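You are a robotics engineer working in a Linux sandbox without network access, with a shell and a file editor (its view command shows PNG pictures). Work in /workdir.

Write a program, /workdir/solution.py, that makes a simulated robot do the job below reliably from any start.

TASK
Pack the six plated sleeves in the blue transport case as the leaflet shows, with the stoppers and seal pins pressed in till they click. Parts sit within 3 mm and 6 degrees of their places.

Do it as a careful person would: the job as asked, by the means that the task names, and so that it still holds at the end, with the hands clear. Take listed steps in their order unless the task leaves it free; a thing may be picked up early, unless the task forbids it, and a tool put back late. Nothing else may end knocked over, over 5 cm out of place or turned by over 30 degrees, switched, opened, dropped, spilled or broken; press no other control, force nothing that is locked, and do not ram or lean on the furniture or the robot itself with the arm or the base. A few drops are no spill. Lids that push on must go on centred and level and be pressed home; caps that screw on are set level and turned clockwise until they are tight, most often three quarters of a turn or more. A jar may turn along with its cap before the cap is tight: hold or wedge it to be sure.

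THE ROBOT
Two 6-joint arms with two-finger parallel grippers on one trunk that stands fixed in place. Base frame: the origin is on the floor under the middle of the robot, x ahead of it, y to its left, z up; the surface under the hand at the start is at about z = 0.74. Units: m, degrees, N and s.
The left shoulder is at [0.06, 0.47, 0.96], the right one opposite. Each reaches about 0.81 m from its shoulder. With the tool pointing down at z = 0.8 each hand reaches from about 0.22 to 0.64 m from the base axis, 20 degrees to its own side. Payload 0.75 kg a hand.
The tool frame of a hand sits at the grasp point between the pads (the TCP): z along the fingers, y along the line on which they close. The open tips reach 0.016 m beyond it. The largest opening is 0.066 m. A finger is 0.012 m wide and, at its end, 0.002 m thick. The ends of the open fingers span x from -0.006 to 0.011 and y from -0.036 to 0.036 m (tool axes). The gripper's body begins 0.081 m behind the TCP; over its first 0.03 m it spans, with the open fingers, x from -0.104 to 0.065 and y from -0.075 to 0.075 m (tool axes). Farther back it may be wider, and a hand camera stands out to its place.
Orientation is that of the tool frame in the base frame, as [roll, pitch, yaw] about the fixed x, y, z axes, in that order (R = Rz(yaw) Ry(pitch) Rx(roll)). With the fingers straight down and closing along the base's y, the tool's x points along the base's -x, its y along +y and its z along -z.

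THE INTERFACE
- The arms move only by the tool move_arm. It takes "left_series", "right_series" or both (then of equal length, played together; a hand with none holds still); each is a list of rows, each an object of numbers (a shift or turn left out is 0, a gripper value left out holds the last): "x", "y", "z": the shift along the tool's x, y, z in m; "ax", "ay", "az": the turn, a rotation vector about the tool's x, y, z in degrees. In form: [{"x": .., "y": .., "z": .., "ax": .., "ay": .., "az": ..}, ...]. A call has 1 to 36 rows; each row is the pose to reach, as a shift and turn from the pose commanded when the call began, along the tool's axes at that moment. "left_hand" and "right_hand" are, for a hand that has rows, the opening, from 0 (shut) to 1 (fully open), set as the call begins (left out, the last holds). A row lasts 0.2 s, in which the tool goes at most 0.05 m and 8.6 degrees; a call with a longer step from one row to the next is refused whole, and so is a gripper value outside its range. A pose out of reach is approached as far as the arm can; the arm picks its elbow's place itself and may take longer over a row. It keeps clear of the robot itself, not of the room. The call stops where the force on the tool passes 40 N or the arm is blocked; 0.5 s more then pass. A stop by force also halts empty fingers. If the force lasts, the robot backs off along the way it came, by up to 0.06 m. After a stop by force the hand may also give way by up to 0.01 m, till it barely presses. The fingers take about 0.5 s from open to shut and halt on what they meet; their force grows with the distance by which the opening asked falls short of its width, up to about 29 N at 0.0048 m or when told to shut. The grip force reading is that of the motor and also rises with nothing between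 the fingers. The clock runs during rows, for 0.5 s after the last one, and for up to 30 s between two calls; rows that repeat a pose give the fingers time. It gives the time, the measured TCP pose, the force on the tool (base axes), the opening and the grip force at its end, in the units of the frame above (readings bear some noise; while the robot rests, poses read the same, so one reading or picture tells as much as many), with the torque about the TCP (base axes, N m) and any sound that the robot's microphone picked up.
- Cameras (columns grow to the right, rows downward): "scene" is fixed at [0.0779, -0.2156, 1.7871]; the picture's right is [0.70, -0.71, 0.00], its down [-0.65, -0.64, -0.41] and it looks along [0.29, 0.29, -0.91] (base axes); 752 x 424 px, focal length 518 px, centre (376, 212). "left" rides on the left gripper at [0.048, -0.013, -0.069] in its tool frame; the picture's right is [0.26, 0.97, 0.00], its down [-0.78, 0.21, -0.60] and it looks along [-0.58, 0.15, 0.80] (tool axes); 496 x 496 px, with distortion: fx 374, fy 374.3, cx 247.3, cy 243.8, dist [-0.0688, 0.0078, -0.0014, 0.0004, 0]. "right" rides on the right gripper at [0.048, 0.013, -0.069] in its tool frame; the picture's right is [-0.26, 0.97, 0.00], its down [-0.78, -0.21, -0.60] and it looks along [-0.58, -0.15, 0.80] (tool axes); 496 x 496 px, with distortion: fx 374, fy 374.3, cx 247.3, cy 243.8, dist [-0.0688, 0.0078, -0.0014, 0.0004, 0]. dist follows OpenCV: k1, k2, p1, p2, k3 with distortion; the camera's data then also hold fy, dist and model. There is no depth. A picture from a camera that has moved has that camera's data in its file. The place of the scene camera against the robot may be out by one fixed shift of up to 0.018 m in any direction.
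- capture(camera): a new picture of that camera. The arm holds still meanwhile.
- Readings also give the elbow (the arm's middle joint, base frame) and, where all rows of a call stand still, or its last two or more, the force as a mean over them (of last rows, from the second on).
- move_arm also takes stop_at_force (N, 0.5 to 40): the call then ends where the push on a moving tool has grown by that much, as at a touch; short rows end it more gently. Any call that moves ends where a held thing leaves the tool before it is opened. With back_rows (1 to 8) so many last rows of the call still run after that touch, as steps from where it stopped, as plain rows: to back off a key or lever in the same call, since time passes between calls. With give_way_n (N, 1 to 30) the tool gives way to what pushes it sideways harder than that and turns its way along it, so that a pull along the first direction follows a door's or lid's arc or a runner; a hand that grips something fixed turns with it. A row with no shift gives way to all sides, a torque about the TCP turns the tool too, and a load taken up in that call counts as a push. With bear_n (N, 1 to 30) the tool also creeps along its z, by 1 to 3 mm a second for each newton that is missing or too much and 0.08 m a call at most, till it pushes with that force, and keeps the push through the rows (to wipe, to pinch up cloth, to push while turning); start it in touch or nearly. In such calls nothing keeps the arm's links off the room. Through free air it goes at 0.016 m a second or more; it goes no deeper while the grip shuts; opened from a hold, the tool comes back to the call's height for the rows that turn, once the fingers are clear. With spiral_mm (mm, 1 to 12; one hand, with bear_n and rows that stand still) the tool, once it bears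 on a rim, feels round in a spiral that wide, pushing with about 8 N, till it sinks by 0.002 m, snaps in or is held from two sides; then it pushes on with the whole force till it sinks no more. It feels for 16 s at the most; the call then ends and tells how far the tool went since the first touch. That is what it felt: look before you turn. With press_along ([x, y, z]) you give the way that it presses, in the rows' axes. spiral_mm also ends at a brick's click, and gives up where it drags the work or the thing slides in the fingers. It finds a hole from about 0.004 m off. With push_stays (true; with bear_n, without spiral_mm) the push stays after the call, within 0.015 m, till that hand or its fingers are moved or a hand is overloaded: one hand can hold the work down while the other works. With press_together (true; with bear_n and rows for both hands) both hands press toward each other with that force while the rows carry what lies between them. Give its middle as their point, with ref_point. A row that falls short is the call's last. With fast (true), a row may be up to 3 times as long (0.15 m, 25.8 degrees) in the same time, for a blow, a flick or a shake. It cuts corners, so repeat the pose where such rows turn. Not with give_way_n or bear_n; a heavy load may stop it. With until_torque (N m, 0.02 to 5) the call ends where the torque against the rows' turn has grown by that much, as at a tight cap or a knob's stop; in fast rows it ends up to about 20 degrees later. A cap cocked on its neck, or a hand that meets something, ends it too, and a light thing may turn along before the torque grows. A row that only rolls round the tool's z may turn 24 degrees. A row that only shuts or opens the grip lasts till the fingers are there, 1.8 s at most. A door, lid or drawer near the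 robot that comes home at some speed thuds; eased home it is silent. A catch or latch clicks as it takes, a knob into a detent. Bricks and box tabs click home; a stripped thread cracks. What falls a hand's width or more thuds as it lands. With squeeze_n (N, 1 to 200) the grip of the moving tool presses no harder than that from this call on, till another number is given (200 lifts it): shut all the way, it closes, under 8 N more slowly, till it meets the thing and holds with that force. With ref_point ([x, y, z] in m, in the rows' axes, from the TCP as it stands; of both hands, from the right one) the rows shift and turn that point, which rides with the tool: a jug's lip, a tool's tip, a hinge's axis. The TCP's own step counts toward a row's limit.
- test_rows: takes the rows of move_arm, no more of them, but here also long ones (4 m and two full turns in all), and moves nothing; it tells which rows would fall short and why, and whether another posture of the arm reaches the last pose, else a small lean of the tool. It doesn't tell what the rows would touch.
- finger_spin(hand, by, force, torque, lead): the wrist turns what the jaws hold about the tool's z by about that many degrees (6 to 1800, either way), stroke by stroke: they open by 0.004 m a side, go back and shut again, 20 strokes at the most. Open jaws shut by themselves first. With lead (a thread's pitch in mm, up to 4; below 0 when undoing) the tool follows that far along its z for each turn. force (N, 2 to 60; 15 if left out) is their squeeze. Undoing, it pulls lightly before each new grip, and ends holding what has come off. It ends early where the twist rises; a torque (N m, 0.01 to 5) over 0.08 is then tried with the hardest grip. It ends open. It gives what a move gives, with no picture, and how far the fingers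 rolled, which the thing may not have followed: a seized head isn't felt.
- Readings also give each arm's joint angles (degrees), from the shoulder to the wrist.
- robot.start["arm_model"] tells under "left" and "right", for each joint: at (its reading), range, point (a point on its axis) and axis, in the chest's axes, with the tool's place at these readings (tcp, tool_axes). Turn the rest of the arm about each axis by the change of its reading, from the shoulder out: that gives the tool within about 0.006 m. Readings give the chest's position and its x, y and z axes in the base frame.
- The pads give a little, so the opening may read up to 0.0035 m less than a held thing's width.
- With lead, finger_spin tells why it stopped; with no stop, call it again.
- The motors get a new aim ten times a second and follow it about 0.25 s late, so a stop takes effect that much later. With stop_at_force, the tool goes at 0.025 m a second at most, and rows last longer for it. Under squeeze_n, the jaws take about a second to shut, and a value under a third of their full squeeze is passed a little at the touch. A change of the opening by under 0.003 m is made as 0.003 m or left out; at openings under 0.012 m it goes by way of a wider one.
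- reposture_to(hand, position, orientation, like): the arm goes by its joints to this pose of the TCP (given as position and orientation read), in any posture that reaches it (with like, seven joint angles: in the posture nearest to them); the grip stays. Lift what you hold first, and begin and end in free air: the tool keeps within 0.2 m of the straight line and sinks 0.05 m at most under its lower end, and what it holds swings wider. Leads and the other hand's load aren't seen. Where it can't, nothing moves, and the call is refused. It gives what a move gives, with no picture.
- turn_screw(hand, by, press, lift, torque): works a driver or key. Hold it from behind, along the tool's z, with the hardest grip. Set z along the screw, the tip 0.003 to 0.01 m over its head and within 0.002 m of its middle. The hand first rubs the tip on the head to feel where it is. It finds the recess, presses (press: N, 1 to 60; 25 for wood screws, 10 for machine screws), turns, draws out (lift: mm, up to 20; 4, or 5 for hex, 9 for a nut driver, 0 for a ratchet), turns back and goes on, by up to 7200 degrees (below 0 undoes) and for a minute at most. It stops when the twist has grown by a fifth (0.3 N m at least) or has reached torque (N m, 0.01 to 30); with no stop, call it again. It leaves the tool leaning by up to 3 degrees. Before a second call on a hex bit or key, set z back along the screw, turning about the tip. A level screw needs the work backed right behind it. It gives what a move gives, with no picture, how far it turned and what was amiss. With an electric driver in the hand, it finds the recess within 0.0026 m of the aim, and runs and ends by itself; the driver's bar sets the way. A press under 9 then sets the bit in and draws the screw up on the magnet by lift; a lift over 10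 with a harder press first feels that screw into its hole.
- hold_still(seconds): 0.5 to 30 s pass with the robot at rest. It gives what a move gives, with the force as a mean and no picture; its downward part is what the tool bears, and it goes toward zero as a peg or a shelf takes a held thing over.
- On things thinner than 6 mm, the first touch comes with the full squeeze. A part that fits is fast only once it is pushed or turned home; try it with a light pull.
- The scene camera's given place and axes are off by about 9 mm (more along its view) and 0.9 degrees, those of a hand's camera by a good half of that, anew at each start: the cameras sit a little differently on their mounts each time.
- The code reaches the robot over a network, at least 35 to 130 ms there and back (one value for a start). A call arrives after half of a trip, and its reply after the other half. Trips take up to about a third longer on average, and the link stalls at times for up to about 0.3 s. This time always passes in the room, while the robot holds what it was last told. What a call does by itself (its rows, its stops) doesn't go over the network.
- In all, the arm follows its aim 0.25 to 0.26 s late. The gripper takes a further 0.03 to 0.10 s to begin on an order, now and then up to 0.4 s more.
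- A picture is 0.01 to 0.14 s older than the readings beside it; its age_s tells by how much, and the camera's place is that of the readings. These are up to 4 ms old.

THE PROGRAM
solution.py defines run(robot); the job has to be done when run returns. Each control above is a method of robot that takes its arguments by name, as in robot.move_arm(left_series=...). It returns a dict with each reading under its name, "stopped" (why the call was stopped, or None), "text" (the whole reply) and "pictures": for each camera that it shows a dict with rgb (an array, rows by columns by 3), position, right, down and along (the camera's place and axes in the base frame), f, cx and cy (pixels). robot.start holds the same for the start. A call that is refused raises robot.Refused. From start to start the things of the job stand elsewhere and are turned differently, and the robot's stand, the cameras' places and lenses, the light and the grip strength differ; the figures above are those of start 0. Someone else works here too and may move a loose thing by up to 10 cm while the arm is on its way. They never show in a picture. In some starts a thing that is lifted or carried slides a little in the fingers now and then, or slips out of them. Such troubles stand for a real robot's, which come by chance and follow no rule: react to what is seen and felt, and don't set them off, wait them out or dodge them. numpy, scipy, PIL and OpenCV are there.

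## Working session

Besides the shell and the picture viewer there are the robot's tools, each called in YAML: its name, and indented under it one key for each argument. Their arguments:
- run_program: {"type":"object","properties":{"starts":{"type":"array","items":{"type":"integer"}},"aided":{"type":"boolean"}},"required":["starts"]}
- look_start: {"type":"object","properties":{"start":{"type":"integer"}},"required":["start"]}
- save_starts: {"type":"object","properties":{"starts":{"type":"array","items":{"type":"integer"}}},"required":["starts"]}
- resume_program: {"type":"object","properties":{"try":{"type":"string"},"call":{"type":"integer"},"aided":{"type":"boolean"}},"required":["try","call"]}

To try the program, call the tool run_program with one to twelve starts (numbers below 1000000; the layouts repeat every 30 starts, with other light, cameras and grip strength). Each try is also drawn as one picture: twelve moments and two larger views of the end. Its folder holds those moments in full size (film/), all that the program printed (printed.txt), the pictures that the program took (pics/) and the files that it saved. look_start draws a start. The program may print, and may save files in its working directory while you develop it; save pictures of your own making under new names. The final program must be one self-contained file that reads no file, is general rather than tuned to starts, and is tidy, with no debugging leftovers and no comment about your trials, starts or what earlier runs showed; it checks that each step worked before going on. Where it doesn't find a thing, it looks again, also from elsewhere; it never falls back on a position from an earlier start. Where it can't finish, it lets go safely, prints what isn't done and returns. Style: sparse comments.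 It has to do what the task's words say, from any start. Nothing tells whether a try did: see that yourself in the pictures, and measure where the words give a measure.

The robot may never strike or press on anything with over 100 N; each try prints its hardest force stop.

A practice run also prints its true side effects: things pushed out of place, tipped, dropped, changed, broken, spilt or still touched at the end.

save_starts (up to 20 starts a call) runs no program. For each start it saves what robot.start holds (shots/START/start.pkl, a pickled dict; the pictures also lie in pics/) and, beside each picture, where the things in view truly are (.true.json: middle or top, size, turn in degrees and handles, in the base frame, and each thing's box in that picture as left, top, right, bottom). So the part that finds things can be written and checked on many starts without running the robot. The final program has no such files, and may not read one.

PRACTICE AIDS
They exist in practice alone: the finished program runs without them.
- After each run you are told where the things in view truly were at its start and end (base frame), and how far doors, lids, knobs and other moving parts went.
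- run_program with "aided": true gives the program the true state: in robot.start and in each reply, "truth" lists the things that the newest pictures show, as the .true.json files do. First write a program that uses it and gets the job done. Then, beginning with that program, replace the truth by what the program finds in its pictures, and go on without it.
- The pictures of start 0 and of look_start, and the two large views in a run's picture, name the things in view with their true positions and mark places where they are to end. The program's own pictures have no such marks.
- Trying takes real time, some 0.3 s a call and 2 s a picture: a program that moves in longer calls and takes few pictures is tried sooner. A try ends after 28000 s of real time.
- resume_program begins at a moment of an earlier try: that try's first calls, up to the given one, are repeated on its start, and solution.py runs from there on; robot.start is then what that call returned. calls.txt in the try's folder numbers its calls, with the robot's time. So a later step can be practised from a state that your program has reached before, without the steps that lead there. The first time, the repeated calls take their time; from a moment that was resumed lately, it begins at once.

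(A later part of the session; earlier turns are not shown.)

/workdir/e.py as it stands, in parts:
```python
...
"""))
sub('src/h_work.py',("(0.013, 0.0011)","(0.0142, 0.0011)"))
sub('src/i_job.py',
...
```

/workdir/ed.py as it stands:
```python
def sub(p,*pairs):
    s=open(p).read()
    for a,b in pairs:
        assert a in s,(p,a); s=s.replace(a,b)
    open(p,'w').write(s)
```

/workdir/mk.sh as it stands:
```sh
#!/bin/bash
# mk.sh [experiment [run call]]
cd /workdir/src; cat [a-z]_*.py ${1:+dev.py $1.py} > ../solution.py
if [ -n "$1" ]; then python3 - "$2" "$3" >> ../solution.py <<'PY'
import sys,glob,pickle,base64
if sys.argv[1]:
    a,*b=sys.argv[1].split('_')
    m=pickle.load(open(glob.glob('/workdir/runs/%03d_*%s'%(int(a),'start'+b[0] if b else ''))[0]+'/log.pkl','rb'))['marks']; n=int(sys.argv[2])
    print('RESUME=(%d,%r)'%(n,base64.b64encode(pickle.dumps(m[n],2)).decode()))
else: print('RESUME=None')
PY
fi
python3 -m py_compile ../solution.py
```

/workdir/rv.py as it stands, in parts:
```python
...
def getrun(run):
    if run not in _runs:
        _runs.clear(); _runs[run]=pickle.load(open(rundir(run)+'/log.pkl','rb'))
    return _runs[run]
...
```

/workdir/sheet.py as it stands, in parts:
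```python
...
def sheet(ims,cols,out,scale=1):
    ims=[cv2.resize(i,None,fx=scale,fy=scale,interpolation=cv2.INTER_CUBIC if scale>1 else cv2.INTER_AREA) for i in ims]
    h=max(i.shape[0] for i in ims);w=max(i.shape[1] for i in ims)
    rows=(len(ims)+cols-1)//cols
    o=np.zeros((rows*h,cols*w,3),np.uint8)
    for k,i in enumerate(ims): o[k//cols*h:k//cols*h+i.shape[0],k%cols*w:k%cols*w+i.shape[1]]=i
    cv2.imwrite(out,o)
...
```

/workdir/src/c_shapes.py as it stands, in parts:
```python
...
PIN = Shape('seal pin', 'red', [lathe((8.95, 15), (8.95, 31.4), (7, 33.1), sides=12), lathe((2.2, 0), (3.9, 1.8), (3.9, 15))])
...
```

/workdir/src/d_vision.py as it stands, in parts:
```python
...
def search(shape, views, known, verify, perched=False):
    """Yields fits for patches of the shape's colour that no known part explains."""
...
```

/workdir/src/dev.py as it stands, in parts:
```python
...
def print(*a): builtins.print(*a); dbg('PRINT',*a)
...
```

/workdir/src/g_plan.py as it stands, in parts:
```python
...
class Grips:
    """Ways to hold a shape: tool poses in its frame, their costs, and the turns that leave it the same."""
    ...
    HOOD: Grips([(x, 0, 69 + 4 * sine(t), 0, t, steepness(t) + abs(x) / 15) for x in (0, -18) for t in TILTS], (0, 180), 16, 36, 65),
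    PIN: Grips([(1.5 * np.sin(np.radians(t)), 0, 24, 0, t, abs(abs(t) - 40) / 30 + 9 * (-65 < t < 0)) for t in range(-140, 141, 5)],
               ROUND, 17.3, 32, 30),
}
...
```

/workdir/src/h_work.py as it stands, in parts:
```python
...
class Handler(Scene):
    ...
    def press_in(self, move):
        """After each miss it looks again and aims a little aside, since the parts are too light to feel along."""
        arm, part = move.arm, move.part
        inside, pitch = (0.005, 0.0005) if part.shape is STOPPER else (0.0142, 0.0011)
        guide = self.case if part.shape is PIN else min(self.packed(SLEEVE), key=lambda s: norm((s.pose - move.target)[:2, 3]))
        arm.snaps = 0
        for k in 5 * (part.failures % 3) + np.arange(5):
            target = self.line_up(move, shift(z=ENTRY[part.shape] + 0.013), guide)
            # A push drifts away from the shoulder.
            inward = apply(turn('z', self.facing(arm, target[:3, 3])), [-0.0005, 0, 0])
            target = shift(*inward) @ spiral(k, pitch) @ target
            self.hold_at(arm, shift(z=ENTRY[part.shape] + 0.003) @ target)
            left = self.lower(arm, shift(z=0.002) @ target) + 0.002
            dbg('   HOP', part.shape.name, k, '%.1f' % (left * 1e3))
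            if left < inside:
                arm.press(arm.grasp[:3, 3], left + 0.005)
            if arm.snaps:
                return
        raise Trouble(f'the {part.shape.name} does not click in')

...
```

resume_program:
  try: "037_start76"
  call: 941

```text
start 76: the program ran to its end; ended at 2711 s after 379 calls; force stops 1, the hardest at 40 N; side effects: none; picture: runs/038_start76/film.png
truly, at the start (base frame, m): transport case middle [0.619, 0.07, 0.76], turned 94.0 degrees; long divider middle [0.648, 0.441, 0.765], turned -71.0 degrees; short divider middle [0.581, 0.418, 0.765], turned -71.0 degrees; short divider middle [0.615, 0.429, 0.765], turned -71.0 degrees; plated sleeve middle [0.484, -0.069, 0.769], turned -111.0 degrees; plated sleeve middle [0.432, 0.405, 0.769], turned 169.0 degrees; plated sleeve middle [0.493, 0.399, 0.769], turned 106.0 degrees; plated sleeve middle [0.359, 0.343, 0.769], turned -144.0 degrees; plated sleeve middle [0.461, 0.236, 0.769], turned -11.0 degrees; plated sleeve middle [0.479, 0.172, 0.769], turned -178.0 degrees; clear hood middle [0.67, -0.195, 0.784], turned -96.0 degrees; green stopper middle [0.463, -0.156, 0.753], turned -4.0 degrees; green stopper middle [0.348, 0.081, 0.753], turned -104.0 degrees; green stopper middle [0.46, 0.012, 0.753], turned 114.0 degrees; green stopper middle [0.497, 0.068, 0.753], turned 116.0 degrees; green stopper middle [0.55, 0.239, 0.753], turned 16.0 degrees
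truly, at the end (base frame, m): transport case middle [0.403, -0.085, 0.76], turned 75.0 degrees; long divider middle [0.403, -0.085, 0.761], turned -105.0 degrees; short divider middle [0.409, -0.063, 0.761], turned -15.0 degrees; short divider middle [0.397, -0.106, 0.761], turned -15.0 degrees; plated sleeve middle [0.369, -0.122, 0.773], turned -147.0 degrees; plated sleeve middle [0.436, -0.048, 0.773], turned 24.0 degrees; plated sleeve middle [0.381, -0.078, 0.773], turned -80.0 degrees; plated sleeve middle [0.392, -0.034, 0.773], turned 168.0 degrees; clear hood middle [0.403, -0.085, 0.804], turned -105.0 degrees; green stopper middle [0.369, -0.122, 0.805], turned 42.0 degrees; green stopper middle [0.436, -0.048, 0.805], turned -106.0 degrees; green stopper middle [0.424, -0.089, 0.805], turned 78.0 degrees; green stopper middle [0.392, -0.034, 0.805], turned 108.0 degrees; green stopper middle [0.381, -0.078, 0.805], turned -51.0 degrees; green stopper middle [0.413, -0.133, 0.805], turned 113.0 degrees; seal pin middle [0.427, 0.009, 0.766], turned 74.0 degrees
Giving up: the seal pin is nowhere to be seen
Not done: 1 x seal pin.
```

```bash
cd /workdir; grep -vE 'settle|TRUE|lower|bring' runs/038_*start76/out.txt | cut -c1-170 | head -150
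```

```text
== call 941 t None real 0 seal pin
   right [0.35 0.1  0.78] goal 0 cost 13.8 skew 0 grasp [ 1.1 -0.  24. ] tilt 50
   in hand 944 seal pin [(18, 29), (26, 34), (28, 35)] [-0.   0.1 -0.3 -0.2 -4.2 -0.4] w 0.0165
   measure 944 case 27 31 [-1.9  0.   0.  -0.   0.  -1.3] sd [2.44 0.67 1.5 ]
   off [-5.5 -0.5 -1.8  0.   4.8  0.7]
   in hand 948 seal pin [(27, 33), (26, 33), (27, 34)] [-0.   0.  -0.   0.  -0.1 -0. ] w 0.0165
   measure 948 case 32 36 [-0.3  0.1 -0.  -0.   0.   0.1] sd [1.94 0.55 1.5 ]
   off [-0.8  0.9 -0.7  0.3  1.5 -0.3]
   HOP seal pin 0 14.6
   in hand 958 seal pin [(20, 32), (22, 34), (23, 36)] [-0.   0.  -0.  -0.  -0.2 -0. ] w 0.0165
   measure 958 case 30 35 [-1.6  0.3  0.  -0.1  0.   0.5] sd [1.85 0.53 1.5 ]
   off [-0.9 -0.3  0.1 -0.2 -0.1  0.2]
   HOP seal pin 1 14.3
   in hand 964 seal pin [(17, 32), (18, 34), (20, 34)] [-0.  -0.  -0.  -0.  -0.1 -0. ] w 0.0165
   measure 964 case 30 37 [-0.4  0.4  0.  -0.1  0.   0.6] sd [1.83 0.53 1.5 ]
   off [ 0.2  1.2 -0.8  0.2 -0.3 -0.1]
   HOP seal pin 2 14.3
   in hand 970 seal pin [(18, 32), (19, 34), (16, 29)] [-0. -0.  0. -0.  0. -0.] w 0.0165
   measure 970 case 30 37 [ 0.1  0.2 -0.  -0.2  0.   0.1] sd [1.89 0.53 1.5 ]
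   off [ 1.   1.3 -0.9  0.1 -0.1 -0.1]
   HOP seal pin 3 14.3
   in hand 977 seal pin [(25, 33), (25, 33), (24, 33)] [-0.  0.  0.  0.  0. -0.] w 0.0165
   measure 977 case 30 35 [ 0.4  0.  -0.  -0.1  0.  -0.2] sd [1.93 0.55 1.5 ]
   off [-1.5 -0.2 -0.4 -0.2  0.1 -0.2]
   HOP seal pin 4 14.4
== call 980 t 1928.5 real 80 seal pin
TROUBLE 980 the seal pin does not click in
== call 981 t 1931.7 real 84 seal pin
   right [ 0.38 -0.18  0.79] goal 0 cost 13.9 skew 0 grasp [ 1.1 -0.  24. ] tilt 50
   in hand 983 seal pin [(17, 32), (20, 35), (21, 36)] [-0.   0.  -0.  -0.  -0.2 -0. ] w 0.0165
   measure 983 case 30 36 [ 1.  -0.3 -0.1 -0.   0.  -0.6] sd [2.05 0.54 1.5 ]
   off [ 0.1 -0.2  0.2 -0.  -0.1 -0.1]
   HOP seal pin 5 14.3
   in hand 990 seal pin [(19, 32), (21, 35), (20, 36)] [ 0.   0.  -0.  -0.  -0.1 -0. ] w 0.0165
   measure 990 case 31 37 [ 0.5  0.  -0.  -0.   0.  -0.2] sd [1.99 0.54 1.5 ]
   off [ 0.2 -0.2  0.  -0.2 -0.1 -0. ]
   HOP seal pin 6 14.3
   in hand 996 seal pin [(23, 33), (23, 33), (25, 34)] [-0.   0.  -0.  -0.  -0.1 -0. ] w 0.0165
   measure 996 case 31 35 [-0.6  0.3  0.  -0.1  0.   0.3] sd [1.87 0.55 1.5 ]
   off [-1.1 -0.4  0.5 -0.3  0.3 -0.3]
   HOP seal pin 7 14.1
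   [call 1010] stopped in row 2 (right hand): the force on the tool passed its limit at 40 N (the readings are from after the stop); the commanded pose is now the measure
== call 1010 t 1967.9 real 151 seal pin
TROUBLE 1010 the seal pin slipped from the hand
   measure 1016 seal pin 0 24 [0. 0. 0. 0. 0. 0.] sd [4.  4.  1.5]
   measure 1019 seal pin 1 20 [ 2.3  0.5  0.  -0.   0.  -0. ] sd [1.63 3.93 1.5 ]
   measure 1022 seal pin 2 15 [-1.7  1.7 -0.4  0.  -0.  -0. ] sd [2.97 1.64 1.33]
   measure 1026 seal pin 0 0 [0. 0. 0. 0. 0. 0.] sd [4.  4.  1.5]
   measure 1028 seal pin 0 0 [0. 0. 0. 0. 0. 0.] sd [4.  4.  1.5]
   measure 1030 seal pin 0 0 [0. 0. 0. 0. 0. 0.] sd [4.  4.  1.5]
   measure 1032 seal pin 0 0 [0. 0. 0. 0. 0. 0.] sd [4.  4.  1.5]
   measure 1034 seal pin 0 0 [0. 0. 0. 0. 0. 0.] sd [4.  4.  1.5]
   measure 1036 seal pin 0 0 [0. 0. 0. 0. 0. 0.] sd [4.  4.  1.5]
   measure 1038 seal pin 0 0 [0. 0. 0. 0. 0. 0.] sd [4.  4.  1.5]
   measure 1041 seal pin 0 0 [0. 0. 0. 0. 0. 0.] sd [4.  4.  1.5]
   measure 1043 seal pin 0 0 [0. 0. 0. 0. 0. 0.] sd [4.  4.  1.5]
   measure 1045 seal pin 0 16 [0. 0. 0. 0. 0. 0.] sd [4.  4.  1.5]
   measure 1047 seal pin 0 18 [ 0.3 -1.  -0.   0.   0.  -0. ] sd [3.97 3.44 1.5 ]
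   measure 1049 seal pin 0 26 [0. 0. 0. 0. 0. 0.] sd [4.  4.  1.5]
   measure 1051 seal pin 0 0 [0. 0. 0. 0. 0. 0.] sd [4.  4.  1.5]
   measure 1053 seal pin 0 0 [0. 0. 0. 0. 0. 0.] sd [4.  4.  1.5]
   measure 1056 seal pin 0 0 [0. 0. 0. 0. 0. 0.] sd [4.  4.  1.5]
   measure 1058 seal pin 0 0 [0. 0. 0. 0. 0. 0.] sd [4.  4.  1.5]
   measure 1060 seal pin 0 0 [0. 0. 0. 0. 0. 0.] sd [4.  4.  1.5]
   measure 1062 seal pin 0 0 [0. 0. 0. 0. 0. 0.] sd [4.  4.  1.5]
   measure 1064 seal pin 0 0 [0. 0. 0. 0. 0. 0.] sd [4.  4.  1.5]
   measure 1066 seal pin 0 0 [0. 0. 0. 0. 0. 0.] sd [4.  4.  1.5]
   measure 1068 seal pin 0 0 [0. 0. 0. 0. 0. 0.] sd [4.  4.  1.5]
   measure 1071 seal pin 0 0 [0. 0. 0. 0. 0. 0.] sd [4.  4.  1.5]
   measure 1073 seal pin 0 17 [0. 0. 0. 0. 0. 0.] sd [4.  4.  1.5]
   measure 1075 seal pin 0 13 [0. 0. 0. 0. 0. 0.] sd [4.  4.  1.5]
   measure 1077 seal pin 0 0 [0. 0. 0. 0. 0. 0.] sd [4.  4.  1.5]
   measure 1079 seal pin 0 0 [0. 0. 0. 0. 0. 0.] sd [4.  4.  1.5]
   measure 1081 seal pin 0 23 [0. 0. 0. 0. 0. 0.] sd [4.  4.  1.5]
   measure 1083 seal pin 0 0 [0. 0. 0. 0. 0. 0.] sd [4.  4.  1.5]
   measure 1086 seal pin 0 0 [0. 0. 0. 0. 0. 0.] sd [4.  4.  1.5]
   measure 1088 seal pin 0 0 [0. 0. 0. 0. 0. 0.] sd [4.  4.  1.5]
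   measure 1090 seal pin 0 0 [0. 0. 0. 0. 0. 0.] sd [4.  4.  1.5]
   measure 1092 seal pin 0 0 [0. 0. 0. 0. 0. 0.] sd [4.  4.  1.5]
   measure 1094 seal pin 0 4 [0. 0. 0. 0. 0. 0.] sd [4.  4.  1.5]
   measure 1096 seal pin 0 0 [0. 0. 0. 0. 0. 0.] sd [4.  4.  1.5]
   measure 1098 seal pin 0 0 [0. 0. 0. 0. 0. 0.] sd [4.  4.  1.5]
   measure 1101 seal pin 0 0 [0. 0. 0. 0. 0. 0.] sd [4.  4.  1.5]
   measure 1103 seal pin 0 0 [0. 0. 0. 0. 0. 0.] sd [4.  4.  1.5]
   measure 1105 seal pin 0 0 [0. 0. 0. 0. 0. 0.] sd [4.  4.  1.5]
   measure 1107 seal pin 1 16 [ 0.4 -1.8 -0.   0.   0.  -0. ] sd [3.91 1.94 1.5 ]
   measure 1109 seal pin 0 23 [0. 0. 0. 0. 0. 0.] sd [4.  4.  1.5]
   measure 1111 seal pin 0 0 [0. 0. 0. 0. 0. 0.] sd [4.  4.  1.5]
   measure 1113 seal pin 0 0 [0. 0. 0. 0. 0. 0.] sd [4.  4.  1.5]
   sought seal pin [ 0.38 -0.18  0.76] -> []
== call 1113 t 2204.6 real 446 seal pin
TROUBLE 1113 the seal pin is nowhere to be seen
== call 1113 t 2204.6 real 446 seal pin
   measure 1117 seal pin 0 4 [0. 0. 0. 0. 0. 0.] sd [4.  4.  1.5]
   measure 1121 seal pin 2 29 [ 1.8 -1.7  0.2 -0.   0.  -0. ] sd [3.42 1.   1.47]
   measure 1124 seal pin 2 24 [ 1.5  1.  -0.  -0.   0.   0. ] sd [2.38 3.38 1.5 ]
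   measure 1128 seal pin 0 0 [0. 0. 0. 0. 0. 0.] sd [4.  4.  1.5]
   measure 1130 seal pin 0 0 [0. 0. 0. 0. 0. 0.] sd [4.  4.  1.5]
   measure 1132 seal pin 0 0 [0. 0. 0. 0. 0. 0.] sd [4.  4.  1.5]
   measure 1134 seal pin 0 0 [0. 0. 0. 0. 0. 0.] sd [4.  4.  1.5]
   measure 1136 seal pin 0 0 [0. 0. 0. 0. 0. 0.] sd [4.  4.  1.5]
   measure 1138 seal pin 0 0 [0. 0. 0. 0. 0. 0.] sd [4.  4.  1.5]
   measure 1140 seal pin 0 0 [0. 0. 0. 0. 0. 0.] sd [4.  4.  1.5]
   measure 1143 seal pin 0 0 [0. 0. 0. 0. 0. 0.] sd [4.  4.  1.5]
   measure 1145 seal pin 0 0 [0. 0. 0. 0. 0. 0.] sd [4.  4.  1.5]
   measure 1147 seal pin 0 16 [0. 0. 0. 0. 0. 0.] sd [4.  4.  1.5]
   measure 1149 seal pin 0 18 [ 0.4 -1.5 -0.   0.   0.  -0. ] sd [3.95 3.09 1.5 ]
   measure 1151 seal pin 0 26 [0. 0. 0. 0. 0. 0.] sd [4.  4.  1.5]
   measure 1153 seal pin 0 0 [0. 0. 0. 0. 0. 0.] sd [4.  4.  1.5]
   measure 1155 seal pin 0 0 [0. 0. 0. 0. 0. 0.] sd [4.  4.  1.5]
   measure 1158 seal pin 0 0 [0. 0. 0. 0. 0. 0.] sd [4.  4.  1.5]
   measure 1160 seal pin 0 0 [0. 0. 0. 0. 0. 0.] sd [4.  4.  1.5]
   measure 1162 seal pin 0 0 [0. 0. 0. 0. 0. 0.] sd [4.  4.  1.5]
   measure 1164 seal pin 0 0 [0. 0. 0. 0. 0. 0.] sd [4.  4.  1.5]
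   measure 1166 seal pin 0 0 [0. 0. 0. 0. 0. 0.] sd [4.  4.  1.5]
   measure 1168 seal pin 0 0 [0. 0. 0. 0. 0. 0.] sd [4.  4.  1.5]
   measure 1170 seal pin 0 0 [0. 0. 0. 0. 0. 0.] sd [4.  4.  1.5]
   measure 1173 seal pin 0 0 [0. 0. 0. 0. 0. 0.] sd [4.  4.  1.5]
   measure 1175 seal pin 0 17 [0. 0. 0. 0. 0. 0.] sd [4.  4.  1.5]
   measure 1177 seal pin 0 11 [0. 0. 0. 0. 0. 0.] sd [4.  4.  1.5]
   measure 1179 seal pin 0 0 [0. 0. 0. 0. 0. 0.] sd [4.  4.  1.5]
   measure 1181 seal pin 0 0 [0. 0. 0. 0. 0. 0.] sd [4.  4.  1.5]
   measure 1183 seal pin 0 23 [0. 0. 0. 0. 0. 0.] sd [4.  4.  1.5]
   measure 1185 seal pin 0 0 [0. 0. 0. 0. 0. 0.] sd [4.  4.  1.5]
   measure 1188 seal pin 0 0 [0. 0. 0. 0. 0. 0.] sd [4.  4.  1.5]
   measure 1190 seal pin 0 0 [0. 0. 0. 0. 0. 0.] sd [4.  4.  1.5]
   measure 1192 seal pin 0 0 [0. 0. 0. 0. 0. 0.] sd [4.  4.  1.5]
   measure 1194 seal pin 0 0 [0. 0. 0. 0. 0. 0.] sd [4.  4.  1.5]
   measure 1196 seal pin 0 4 [0. 0. 0. 0. 0. 0.] sd [4.  4.  1.5]
   measure 1198 seal pin 0 0 [0. 0. 0. 0. 0. 0.] sd [4.  4.  1.5]
   measure 1200 seal pin 0 0 [0. 0. 0. 0. 0. 0.] sd [4.  4.  1.5]
   measure 1203 seal pin 0 0 [0. 0. 0. 0. 0. 0.] sd [4.  4.  1.5]
   measure 1205 seal pin 0 0 [0. 0. 0. 0. 0. 0.] sd [4.  4.  1.5]
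   measure 1207 seal pin 0 0 [0. 0. 0. 0. 0. 0.] sd [4.  4.  1.5]
   measure 1209 seal pin 0 16 [ 0.4 -1.6 -0.   0.   0.  -0. ] sd [3.95 2.88 1.5 ]
   measure 1211 seal pin 0 23 [0. 0. 0. 0. 0. 0.] sd [4.  4.  1.5]
   measure 1213 seal pin 0 0 [0. 0. 0. 0. 0. 0.] sd [4.  4.  1.5]
   measure 1215 seal pin 0 0 [0. 0. 0. 0. 0. 0.] sd [4.  4.  1.5]
   sought seal pin [ 0.4  -0.08  0.76] -> []
== call 1215 t 2454.4 real 725 seal pin
TROUBLE 1215 the seal pin is nowhere to be seen
== call 1215 t 2454.4 real 725 seal pin
   measure 1220 seal pin 0 7 [0. 0. 0. 0. 0. 0.] sd [4.  4.  1.5]
   measure 1224 seal pin 0 29 [-0.5  2.2  0.  -0.  -0.   0. ] sd [3.94 2.09 1.5 ]
   measure 1227 seal pin 1 24 [ 1.7  1.1 -0.  -0.   0.   0. ] sd [2.38 3.38 1.5 ]
   measure 1231 seal pin 0 0 [0. 0. 0. 0. 0. 0.] sd [4.  4.  1.5]
   measure 1233 seal pin 0 0 [0. 0. 0. 0. 0. 0.] sd [4.  4.  1.5]
   measure 1235 seal pin 0 0 [0. 0. 0. 0. 0. 0.] sd [4.  4.  1.5]
   measure 1237 seal pin 0 0 [0. 0. 0. 0. 0. 0.] sd [4.  4.  1.5]
   measure 1239 seal pin 0 0 [0. 0. 0. 0. 0. 0.] sd [4.  4.  1.5]
```

```bash
cd /workdir && python3 rv.py 38_76 3 1 944 948 977 -944 -948 -996 && cp v/a.png v/b.png && python3 - <<'EOF'
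import sys
sys.argv=['x']
from rv import *
D=getrun('38_76'); ims=[]
for n in (1016,1019,1022,1117,1121,1124):
    x=[l for l in D['log'] if l[3]==n][0][2]; p=list(x['pictures'].values())[0]; ims.append(cv2.imdecode(p['rgb'],1))
sheet(ims,3,'v/a.png',1)
EOF
ls runs/038_start76/film
```

```text
00_0s.png
01_64s.png
02_129s.png
03_223s.png
04_351s.png
05_587s.png
06_965s.png
07_1190s.png
08_1463s.png
09_1807s.png
10_2229s.png
11_2711s.png
```

View /workdir/v/b.png

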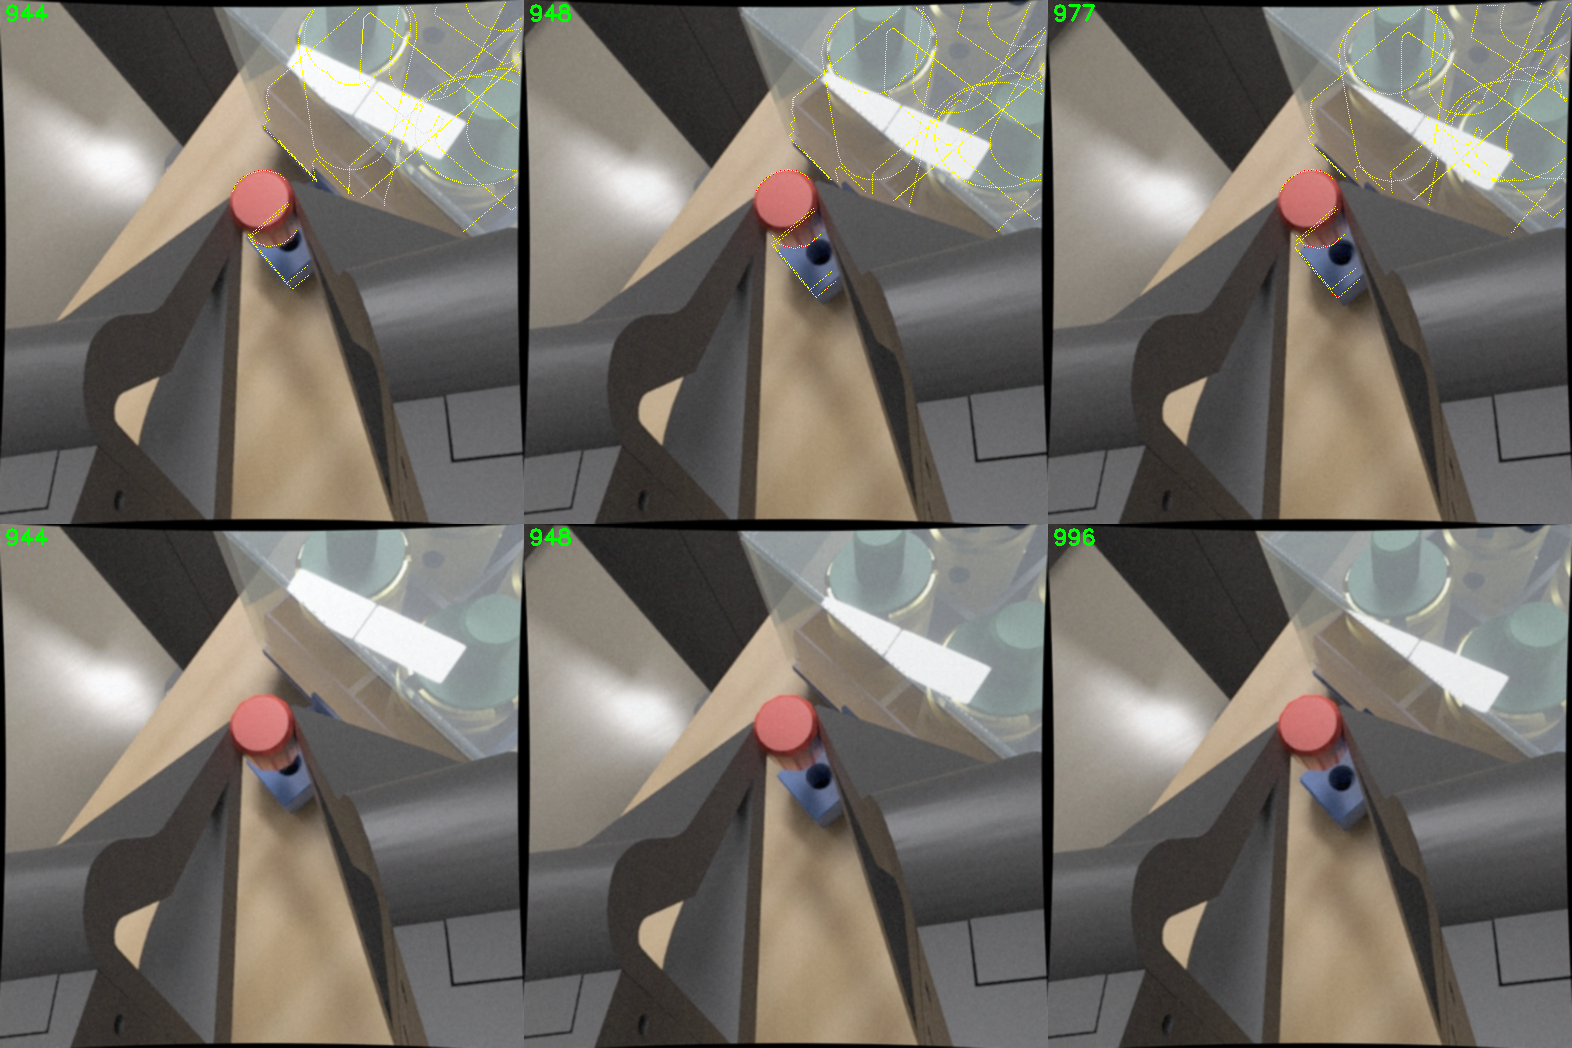

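View /workdir/v/a.png

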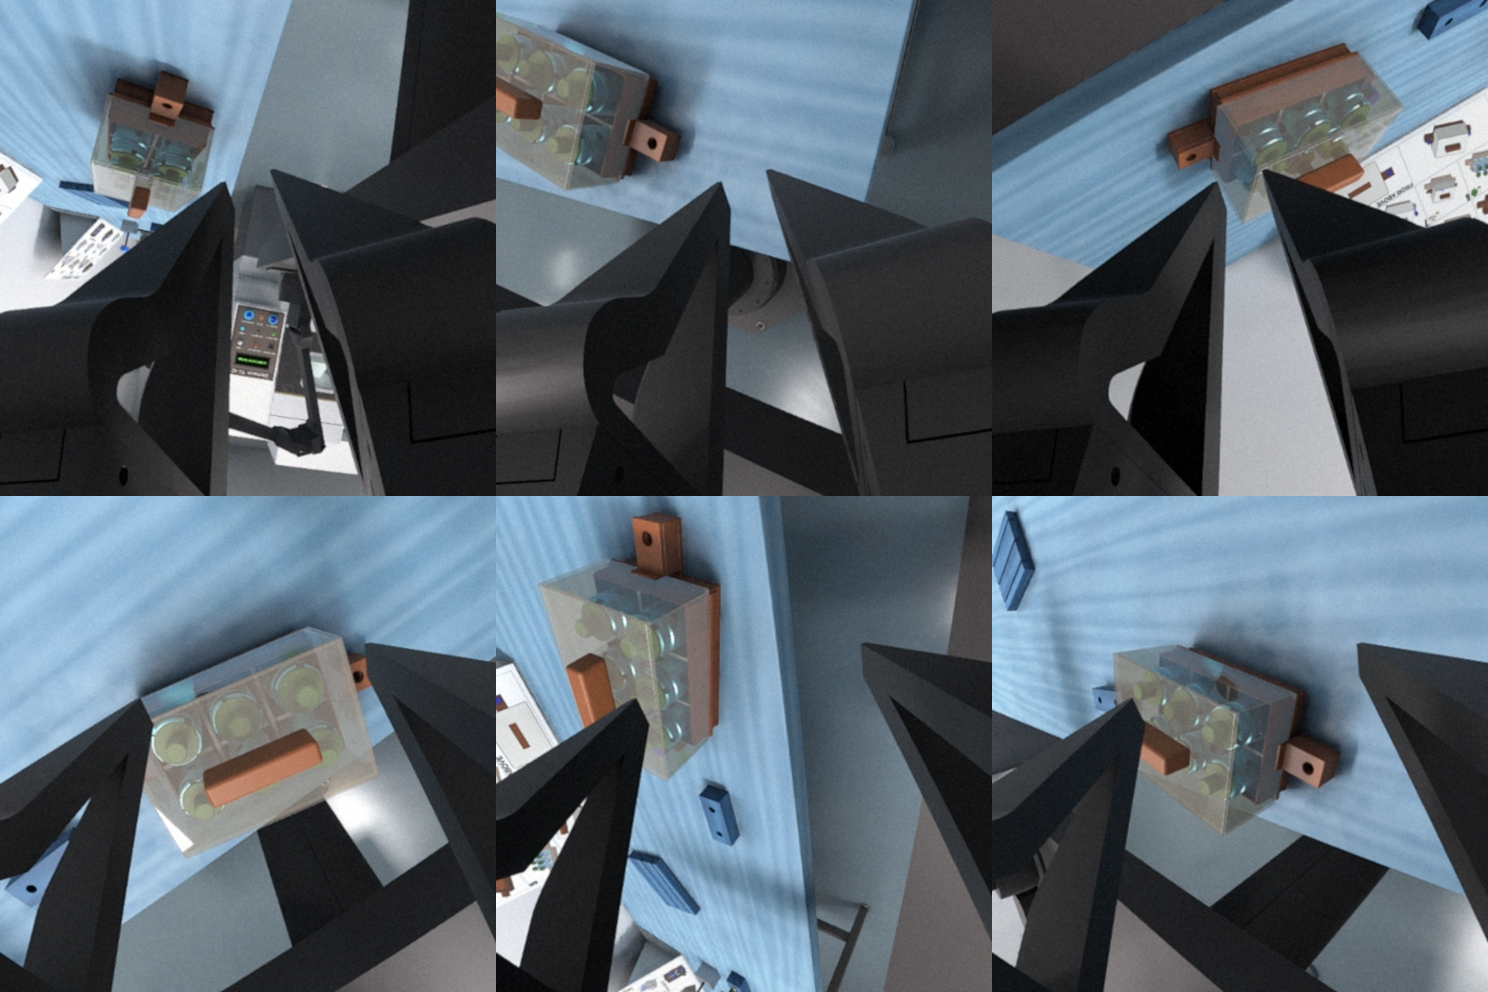

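```bash
cd /workdir && grep -h 'thud' runs/038*/out.txt | cut -c1-300; grep -h 'call 1010' runs/038*/out.txt | cut -c1-600; python3 - <<'EOF'
import glob,re
for d in sorted(glob.glob('runs/03[2367]_*')+glob.glob('runs/028_*')):
    try: L=open(d+'/out.txt').read().split('\n')
    except: continue
    o=[]
    for l in L:
        m=re.search(r'HOP seal pin (\d+) (\S+)',l)
        if m: o.append(m[2])
        elif o and 'snap' in l: o[-1]+='*'
        elif o and ('passed its' in l): o[-1]+='!'
    print(d[5:],' '.join(o))
EOF
grep -n -A22 'def press' src/b_arm.py; grep -n -A22 'def lower' src/b_arm.py
```

```text
   [call 1010] stopped in row 2 (right hand): the force on the tool passed its limit at 40 N (the readings are from after the stop); the commanded pose is now the measured one ['heard: thud']
   [call 1010] stopped in row 2 (right hand): the force on the tool passed its limit at 40 N (the readings are from after the stop); the commanded pose is now the measured one ['heard: thud']
== call 1010 t 1967.9 real 151 seal pin
028_start18 11.3* 12.8*
028_start19 9.9* 15.3 15.3 13.2*
028_start20 13.4* 10.6*
028_start21 10.4* 12.2*
028_start22 11.6* 10.6*
028_start23 13.0* 10.1*
028_start24 12.8* 12.1
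028_start25 5.8* 11.2*
032_start32 
032_start35 11.8* 11.5*
032_start37 
032_start40 10.2* 13.3*
032_start43 
032_start46 
033_start37 
033_start43 
033_start46 
033_start49 
033_start53 
033_start57 
033_start58 
036_start68 5.5* 12.1*
036_start69 11.4* 11.7*
036_start70 10.8* 11.0*
036_start71 11.4* 12.4*
036_start72 10.4*
036_start73 10.5* 12.4*
036_start74 12.9* 15.0 15.0 15.0 5.3*
036_start75 10.9* 10.8*
037_start72 13.1* 15.8 16.9 17.9 17.3 18.0 18.4 18.6 18.5 18.7 19.7 15.7 17.7 17.5 17.4 17.8 16.6 14.6 13.5*
037_start76 11.3* 14.7 14.7 14.5 14.5 14.5 14.5 14.8 14.7 14.2 13.8 1.9!
037_start77 9.9* 10.6*
037_start78 10.4* 11.4*
037_start79 10.8* 9.7*
037_start80 4.8* 9.5*
037_start81 9.9* 11.3*
037_start82 12.6* 4.8*
220:    def press(self, point, depth):
221-        """Pushes a point of the tool straight down, harder step by step, till something snaps."""
222-        start, trim = self.tool(), np.zeros(6)
223-        for force in np.arange(4, 36, 3):
224-            moved = apply(self.tool(), point) - apply(start, point)
225-            if self.snaps or norm(moved[:2]) > 0.004 or moved[2] < -depth:
226-                break
227-            wanted = self.joints(shift(z=moved[2]) @ start)
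228-            trim += 0.7 * (wanted - self.q)
229-            load = -force * self.jacobian(self.q, point)[2] / STIFFNESS
230-            lead = self.droop(self.q) + self.lag.mean(0) + np.clip(load * 4, -1, 1) * (self.lag[1] - self.lag[0]) / 2
231-            if not self.send([np.clip(wanted + lead + load + trim, *LIMITS.T)] * 2):
232-                break
233-        dbg('    press', force, (apply(self.tool(), point) - apply(start, point)) * 1e3, 'F', self.force, self.snaps)
234-        self.send(np.linspace(self.command, self.q + self.droop(self.q) + self.lag.mean(0), 5)[1:])
235-
236-    def grip(self, width, **options):
237-        return self.send([self.command] * 2, width, **options)
238-
239-
240-def folded(path, elbow):
241-    """A path that goes on to bend a stretched arm; shoulder and elbow never turn against each other, as their friction would read as a blow."""
242-    bend = elbow - path[-1, 2]
207:    def lower(self, T, point, step=0.004, force=5.5):
208-        """Comes down on a pose by short steps, so that any touch is light; gives the height left."""
209-        left, stalls, trim = self.height(T, point), 0, np.zeros(6)
210-        while left > MM and stalls < (1 if self.force[2] > force else 4):
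211-            wanted = min(step, left)
212-            q = self.joints(shift(z=left - wanted) @ T)
213-            self.nudge(q + trim, learn=False, wiggle=False)
214-            trim += 0.45 * (q - self.q)
215-            left, before = self.height(T, point), left
216-            stalls = stalls + 1 if before - left < 0.25 * wanted else 0
217-            dbg('    lower', (apply(self.tool(), point) - apply(T, point)) * 1e3, 'Fz', self.force[2])
218-        return left
219-
220-    def press(self, point, depth):
221-        """Pushes a point of the tool straight down, harder step by step, till something snaps."""
222-        start, trim = self.tool(), np.zeros(6)
223-        for force in np.arange(4, 36, 3):
224-            moved = apply(self.tool(), point) - apply(start, point)
225-            if self.snaps or norm(moved[:2]) > 0.004 or moved[2] < -depth:
226-                break
227-            wanted = self.joints(shift(z=moved[2]) @ start)
228-            trim += 0.7 * (wanted - self.q)
229-            load = -force * self.jacobian(self.q, point)[2] / STIFFNESS
```

```bash
cd /workdir && grep -h -A3 'HOP seal pin' runs/03[678]*/out.txt runs/028*/out.txt | grep -E ' press ' | cut -c1-100; grep -B12 -A3 'call 1010' runs/038*/out.txt | cut -c1-150 | head -30; sed -n 95,206p src/b_arm.py
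```

```text
    press 22 [-0.19  1.99 -5.47] F [ 1.7 -3.3 19.4] 1
    press 16 [ -0.42  -0.96 -11.87] F [-3.  -0.3 15.6] 1
    press 16 [ -0.91   0.35 -10.9 ] F [ 2.1 -1.8 11.5] 1
    press 16 [ -0.6   -0.4  -11.44] F [ 1.4  2.2 16.7] 1
    press 19 [ -0.37  -0.07 -11.46] F [-8.2 -5.  22.5] 1
    press 16 [ -0.58   0.3  -11.15] F [-0.9  1.8 18.5] 1
    press 16 [ -0.46  -1.01 -10.74] F [ 0.5  1.2 16. ] 1
    press 19 [ -0.04  -0.02 -12.54] F [ 3.4 -3.1 18. ] 1
    press 19 [ -0.34   0.27 -10.5 ] F [-2.3 -2.  21.4] 1
    press 16 [ -0.04  -0.04 -10.61] F [-4.  -0.9 16.4] 1
    press 19 [ -1.23  -0.92 -13.24] F [-2.3 -2.7 21.3] 1
    press 16 [ -0.19  -0.6  -12.75] F [-5.5 -5.  19.3] 1
    press 16 [-0.11  0.22 -4.85] F [ 0.7 -2.7 14.7] 1
    press 28 [ -1.15   0.18 -11.86] F [-5.9 -1.9 31.8] 1
    press 16 [-0.37  0.65 -9.69] F [ 1.4 -0.9 13.2] 1
    press 19 [ -0.53   0.37 -12.19] F [-2.5 -0.6 17.9] 1
    press 19 [ -0.37  -1.33 -13.49] F [ 2.1  0.5 19.9] 1
    press 16 [ -0.49   1.08 -11.43] F [-4.9  2.3 20.6] 1
    press 22 [  0.49  -4.84 -10.03] F [ 1.9  1.4 16.5] 0
    press 28 [ 5.6  -7.87 -9.3 ] F [ 3.8 -2.6 21.6] 0
    press 25 [  2.19  -4.97 -15.7 ] F [-1.4 -4.6 24.7] 0
    press 16 [ -0.63  -0.44 -10.04] F [ 3.5  2.7 15.9] 1
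    press 16 [ -1.47   1.13 -10.41] F [-1.4 -0.4 16.2] 1
    press 16 [ -0.91   0.47 -10.16] F [-1.2 -2.1 17.8] 1
    press 16 [ -0.24  -0.62 -10.46] F [ 2.7  1.7 17.5] 1
    press 16 [ -1.04   0.44 -11.87] F [-1.  -0.2 17.6] 1
    press 19 [ -0.27  -0.42 -10.03] F [ 2.8  4.7 17.8] 1
    press 19 [ 0.12  0.19 -5.56] F [ 5.4 -2.6 19.8] 1
    press 28 [ -1.22  -0.05 -12.19] F [-3.6  0.1 32. ] 1
    press 16 [ -0.78  -0.   -10.15] F [ 0.3  0.8 18. ] 1
    press 19 [ -0.67  -0.61 -11.16] F [-4.  -1.7 20.2] 1
    press 16 [ -0.58  -0.61 -13.13] F [-2.6 -3.  18.4] 1
    press 16 [-0.25  0.28 -5.33] F [ 1.1 -2.5 15. ] 1
    press 16 [ -0.33  -0.   -11.08] F [-0.5  0.3 16.2] 1
    press 16 [ -1.25  -0.45 -12.12] F [ 2.2  1.4 16.6] 1
    press 25 [ -0.46  -0.95 -12.88] F [ 5.5 -3.1 26.1] 1
    press 25 [ -0.98   0.9  -13.96] F [ 5.4  4.2 26.3] 1
    press 19 [ -2.31  -0.05 -13.29] F [-6.  -3.3 23.7] 1
    press 16 [ -1.3    0.38 -11.69] F [-2.4 -0.9 15.2] 1
    press 19 [ -1.13   0.   -10.67] F [-5.7  0.6 22.3] 1
    press 16 [ -0.15  -0.34 -12.38] F [-0.5  0.6 16. ] 1
    press 16 [ -0.57  -0.33 -11.75] F [ 1.1 -0.1 16.7] 1
    press 19 [ -0.73   0.22 -10.94] F [-0.3 -1.2 21. ] 1
    press 16 [ -1.36  -0.79 -13.05] F [-5.4 -4.3 18.4] 1
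    press 16 [  0.01   0.25 -10.24] F [ 3.8 -2.3 16.1] 1
    press 16 [ -0.26  -1.06 -13.86] F [ 1.2  1.8 13.2] 1
    press 22 [-3.33 -2.98 -4.47] F [-0.9 -3.7 22.8] 0
    press 16 [ 0.03  0.26 -4.99] F [ 7.3 -2.6 10.8] 1
    press 28 [ -0.62   0.09 -12.38] F [-8.9 -6.2 33.7] 1
   off [ 0.2 -0.2  0.  -0.2 -0.1 -0. ]
    settle 2 [-0.26 -0.52 -0.98  0.27  0.75  0.46]
    lower [-0.33  0.61 12.6 ] Fz 3.1
    lower [-0.01  1.04 12.3 ] Fz 9.3
   HOP seal pin 6 14.3
   in hand 996 seal pin [(23, 33), (23, 33), (25, 34)] [-0.   0.  -0.  -0.  -0.1 -0. ] w 0.0165
   measure 996 case 31 35 [-0.6  0.3  0.  -0.1  0.   0.3] sd [1.87 0.55 1.5 ]
   off [-1.1 -0.4  0.5 -0.3  0.3 -0.3]
    settle 1 [-0.18  0.39 -0.59  0.72  0.67 -0.07]
    lower [-0.14  0.2  12.64] Fz 4.2
    lower [ 0.91  0.84 12.12] Fz 11.0
   HOP seal pin 7 14.1
   [call 1010] stopped in row 2 (right hand): the force on the tool passed its limit at 40 N (the readings are from after the stop); the commanded pos
== call 1010 t 1967.9 real 151 seal pin
TROUBLE 1010 the seal pin slipped from the hand
   measure 1016 seal pin 0 24 [0. 0. 0. 0. 0. 0.] sd [4.  4.  1.5]
   measure 1019 seal pin 1 20 [ 2.3  0.5  0.  -0.   0.  -0. ] sd [1.63 3.93 1.5 ]
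        """How far the wrist keeps off the robot's own stand."""
        wrist = apply(T, [0, 0, -self.hand])
        return wrist[..., 2] - 0.915 + np.maximum(wrist[..., 0] - 0.19, 0)

    def note(self, reply):
        get = lambda name: reply[f'{self.side}_{name}']
        R = Rotation.from_euler('xyz', get('orientation'), degrees=True).as_matrix()
        self.q = self.ik(pose(R, get('position')))
        self.width, self.force, self.reading = get('grip_width'), np.array(get('ft_force')), list(get('joint angles'))
        self.cramped = any(words in reply.get('text', '') for words in ('leant on', "robot's body"))

    def droop(self, q):
        """The lead that the joints need to bear the arm and its load."""
        weight = self.load.shape.weight if self.load else 0
        own = np.array([0, -0.41 - 1.2 * np.sin(np.radians(q[1] + self.crank)), -0.44, 0, -0.09, -0.12])
        return own + weight * self.jacobian(q, (0, 0, 0))[2] / STIFFNESS

    def sync(self):
        """Gives the controller an absolute aim, so that its relative rows are known exactly."""
        T = self.fk(self.command)
        try:
            reply = self.robot.reposture_to(hand=self.side, position=T[:3, 3].tolist(), like=self.reading,
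                                            orientation=Rotation.from_matrix(T[:3, :3]).as_euler('xyz', degrees=True).tolist())
        except self.robot.Refused:
            return
        self.note(reply)
        self.in_step = not reply['stopped']

    def send(self, commands, width=None, **options):
        """Plays commanded joint angles as rows; tells whether all of them ran."""
        rows, last = [], self.command
        for q in commands:
            fine = self.fk(np.linspace(last, q, 9))
            step = 8 * norm(untwist(inv(fine[:-1]) @ fine[1:]).reshape(8, 2, 3), axis=2).max(0)
            # In a stretched arm, the friction of a quick shoulder reads as a blow.
            pace = [12, 0.5 if min(q[2], last[2]) < STRETCHED - 1 else 12, 12, 12, 12, 12]
            n = int(max(step[0] / 0.046, np.degrees(step[1]) / 8, max(abs(q - last) / pace))) + 1
            rows += list(np.linspace(last, q, n + 1)[1:])
            last = q
        if width is not None:
            options[f'{self.side}_hand'] = float(np.clip(width / OPENING, 0, 1))
        while rows:
            steps = untwist(inv(self.fk(self.command)) @ self.fk(rows[:36]))
            steps[:, 3:] = np.degrees(steps[:, 3:])
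            n = max(1, int(np.cumprod(norm(steps[:, 3:], axis=1) < 150).sum()))
            series = [dict(zip(('x', 'y', 'z', 'ax', 'ay', 'az'), s.tolist())) for s in steps[:n]]
            reply = self.robot.move_arm(**{f'{self.side}_series': series}, **options)
            self.note(reply)
            self.snaps += 'snap' in reply['text']
            self.command, rows = rows[n - 1], rows[n:]
            short = reply['stopped'] or 'out of reach' in reply['text']
            if short:
                self.command, self.in_step = self.q if reply['stopped'] else self.q + self.droop(self.q), False
            if self.load and (self.width < SHUT or 'left the tool' in reply['text']):
                part, self.load = self.load, None
                part.pose = self.tool() @ self.grasp
                raise Lost(part, dropped=True)
            if short:
                return False
        return True

    def follow(self, path, learn=True, wiggle=True, **options):
        """Runs through joint angles, leading each joint by its friction lag."""
        before, last, lead = self.q, self.q, self.command - self.q - self.droop(self.q)
        commands, way = [], np.zeros(6)
        for q in path:
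            moves = abs(q - last) > 0.03
            way = np.where(moves, np.sign(q - last), way)
            lead = np.where(moves, np.where(way > 0, self.lag[1], self.lag[0]), lead)
            last = np.where(moves, q, last)
            commands.append(last + lead + self.droop(last))
        # A slight roll before the end makes the controller take even the smallest step.
        done = self.send(commands[:-1] + [commands[-1] + [0, 0, 0, 0, 0, 1.2 * wiggle]] + commands[-1:] * 2, **options)
        if done and learn:
            miss = np.where(way != 0, last - self.q, 0)
            slid = (way * (self.q - before) > 0.08) | (abs(last - before) > 1) | (way * miss > 0)
            self.lag += np.clip(miss * slid, -0.5, 0.5) * np.where([way < 0, way > 0], 0.4, 0.15)
        return done

    def nudge(self, q, **options):
        done = self.follow([q], **options)
        if self.cramped:
            raise Stuck(f'the {self.side} arm has no room')
        return done

    def line(self, T, step=0.012, **options):
        """Straight move of the tool."""
        here = self.tool()
        d = untwist(inv(here) @ T)
        n = int(max(norm(d[:3]) / step, np.degrees(norm(d[3:])) / (step * 200))) + 1
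        return self.follow(self.joints(here @ twist(np.outer(ease(n), d))), **options)

    def settle(self, T, point, mm=(0.45, 0.45, 1.2), degrees=0.8, tries=10):
        """Nudges the joints till a point of the tool and its turn are where T has them."""
        scale = np.r_[np.array(mm) * MM, np.radians(np.broadcast_to(degrees, 3))]
        for k in range(tries):
            here = self.tool()
            error = np.r_[apply(T, point) - apply(here, point), untwist(T @ inv(here))[3:]] / scale
            if abs(error).max() < 1 + 0.12 * k:
                break
            J = self.jacobian(self.q, point) * np.radians(1) / scale[:, None]
            cost = np.array([8, 12, 8, 1, 1, 1.]) ** 2 / max(1, abs(error).max() / 2) ** 2
            dq = np.linalg.solve(J.T @ J + np.diag(cost), J.T @ error)
            idle = abs(dq) < [0.05, 0.08, 0.06, 0.04, 0.04, 0.1]
            dq = np.linalg.solve(J.T @ J + np.diag(cost + idle * 1e6), J.T @ error)
            if not self.nudge(self.q + dq):
                break
        dbg('    settle', k, error * scale * [1e3, 1e3, 1e3, 57, 57, 57])

    def height(self, T, point):
        return (apply(self.tool(), point) - apply(T, point))[2]
```

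```bash
cd /workdir && python3 - <<'EOF'
from ed import sub
sub('src/h_work.py',("(0.0142, 0.0011)","(0.0137, 0.0011)"))
sub('src/g_plan.py',("""    PIN: Grips([(1.5 * np.sin(np.radians(t)), 0, 24, 0, t, abs(abs(t) - 40) / 30 + 9 * (-65 < t < 0)) for t in range(-140, 141, 5)],
""","""    # Seen end-on, a pin hides its shank: such grasps are the last resort.
    PIN: Grips([(1.5 * np.sin(np.radians(t)), 0, 24, 0, t, abs(abs(t) - 40) / 30 + 25 * (-65 < t < 0)) for t in range(-140, 141, 5)],
"""))
EOF
(timeout 550 python3 fuzz.py n 30 60 2 > g0.txt 2>&1 & timeout 550 python3 fuzz.py m 31 60 2 > g1.txt 2>&1; wait); cat g0.txt g1.txt | sed -E 's/: .* ho[LR][0-9]+ /: /' | cut -c1-220; ./mk.sh e10
```

```text
n 30 27_0: piR7 piL14> piL7 | 12 s
n 32 32_32: piL13> piR7 piL25> piR12> piL7 | 19 s
n 34 23_4: piR7 piR16> skew7 piL8 | 11 s
n 36 24_6: piR6 piL14> piL6 | 13 s
n 38 27_8: piL6 piR12> piR6 | 12 s
n 40 32_40: piR7 piL12> piL6 | 20 s
n 42 24_12: piR11 piL13> piL7 | 23 s
n 44 36_74: piR7 piR12> piL7 | 16 s
n 46 32_46: piL7 piL13> piR7 | 11 s
n 48 27_18: piL10 piR12> piR6 | 10 s
n 50 28_20: piR10 skew-21 piL6 | 12 s
n 52 28_22: piR7 piL13> piL8 | 13 s
n 54 28_24: piR7 piR13> piL8 | 13 s
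n 56 24_26: piR7 piR12> piL7 | 53 s
n 58 25_28: piR6 piR18> piL12> piL6 | 11 s
m 31 27_1: piL7 <seal pin [315.  72.]> piR13> <seal pin [490. -73.]> piR7 | 14 s
m 33 25_3: skew-7 piL7 piR13> piR6 | 7 s
m 35 23_5: piR6 piR13> piL8 | 8 s
m 37 23_7: piR8 skew21 piL7 | 9 s
m 39 36_69: piR11> piR6 piL13> <seal pin [380. 213.]> piL7 | 7 s
m 41 36_71: piR6 skew-21 piL8 | 12 s
m 43 33_43: piL8 [q3=43] piL21> piR12> piR6 | 16 s
m 45 36_75: piR12> piR6 piL21> piR14> piL9 | 18 s
m 47 27_17: piR6 piR14> piL8 | 10 s
m 49 28_19: piL12> piL6 piL15> piR7 | 13 s
m 51 28_21: piL7 skew28 piR7 | 11 s
m 53 33_53: piR6 piL14> piL6 | 13 s
m 55 28_25: piL7 piL13> piR7 | 12 s
m 57 25_27: piR7 piR13> piL7 | 15 s
m 59 25_29: piR12> piR7 skew-14 piL8 | 20 s
```

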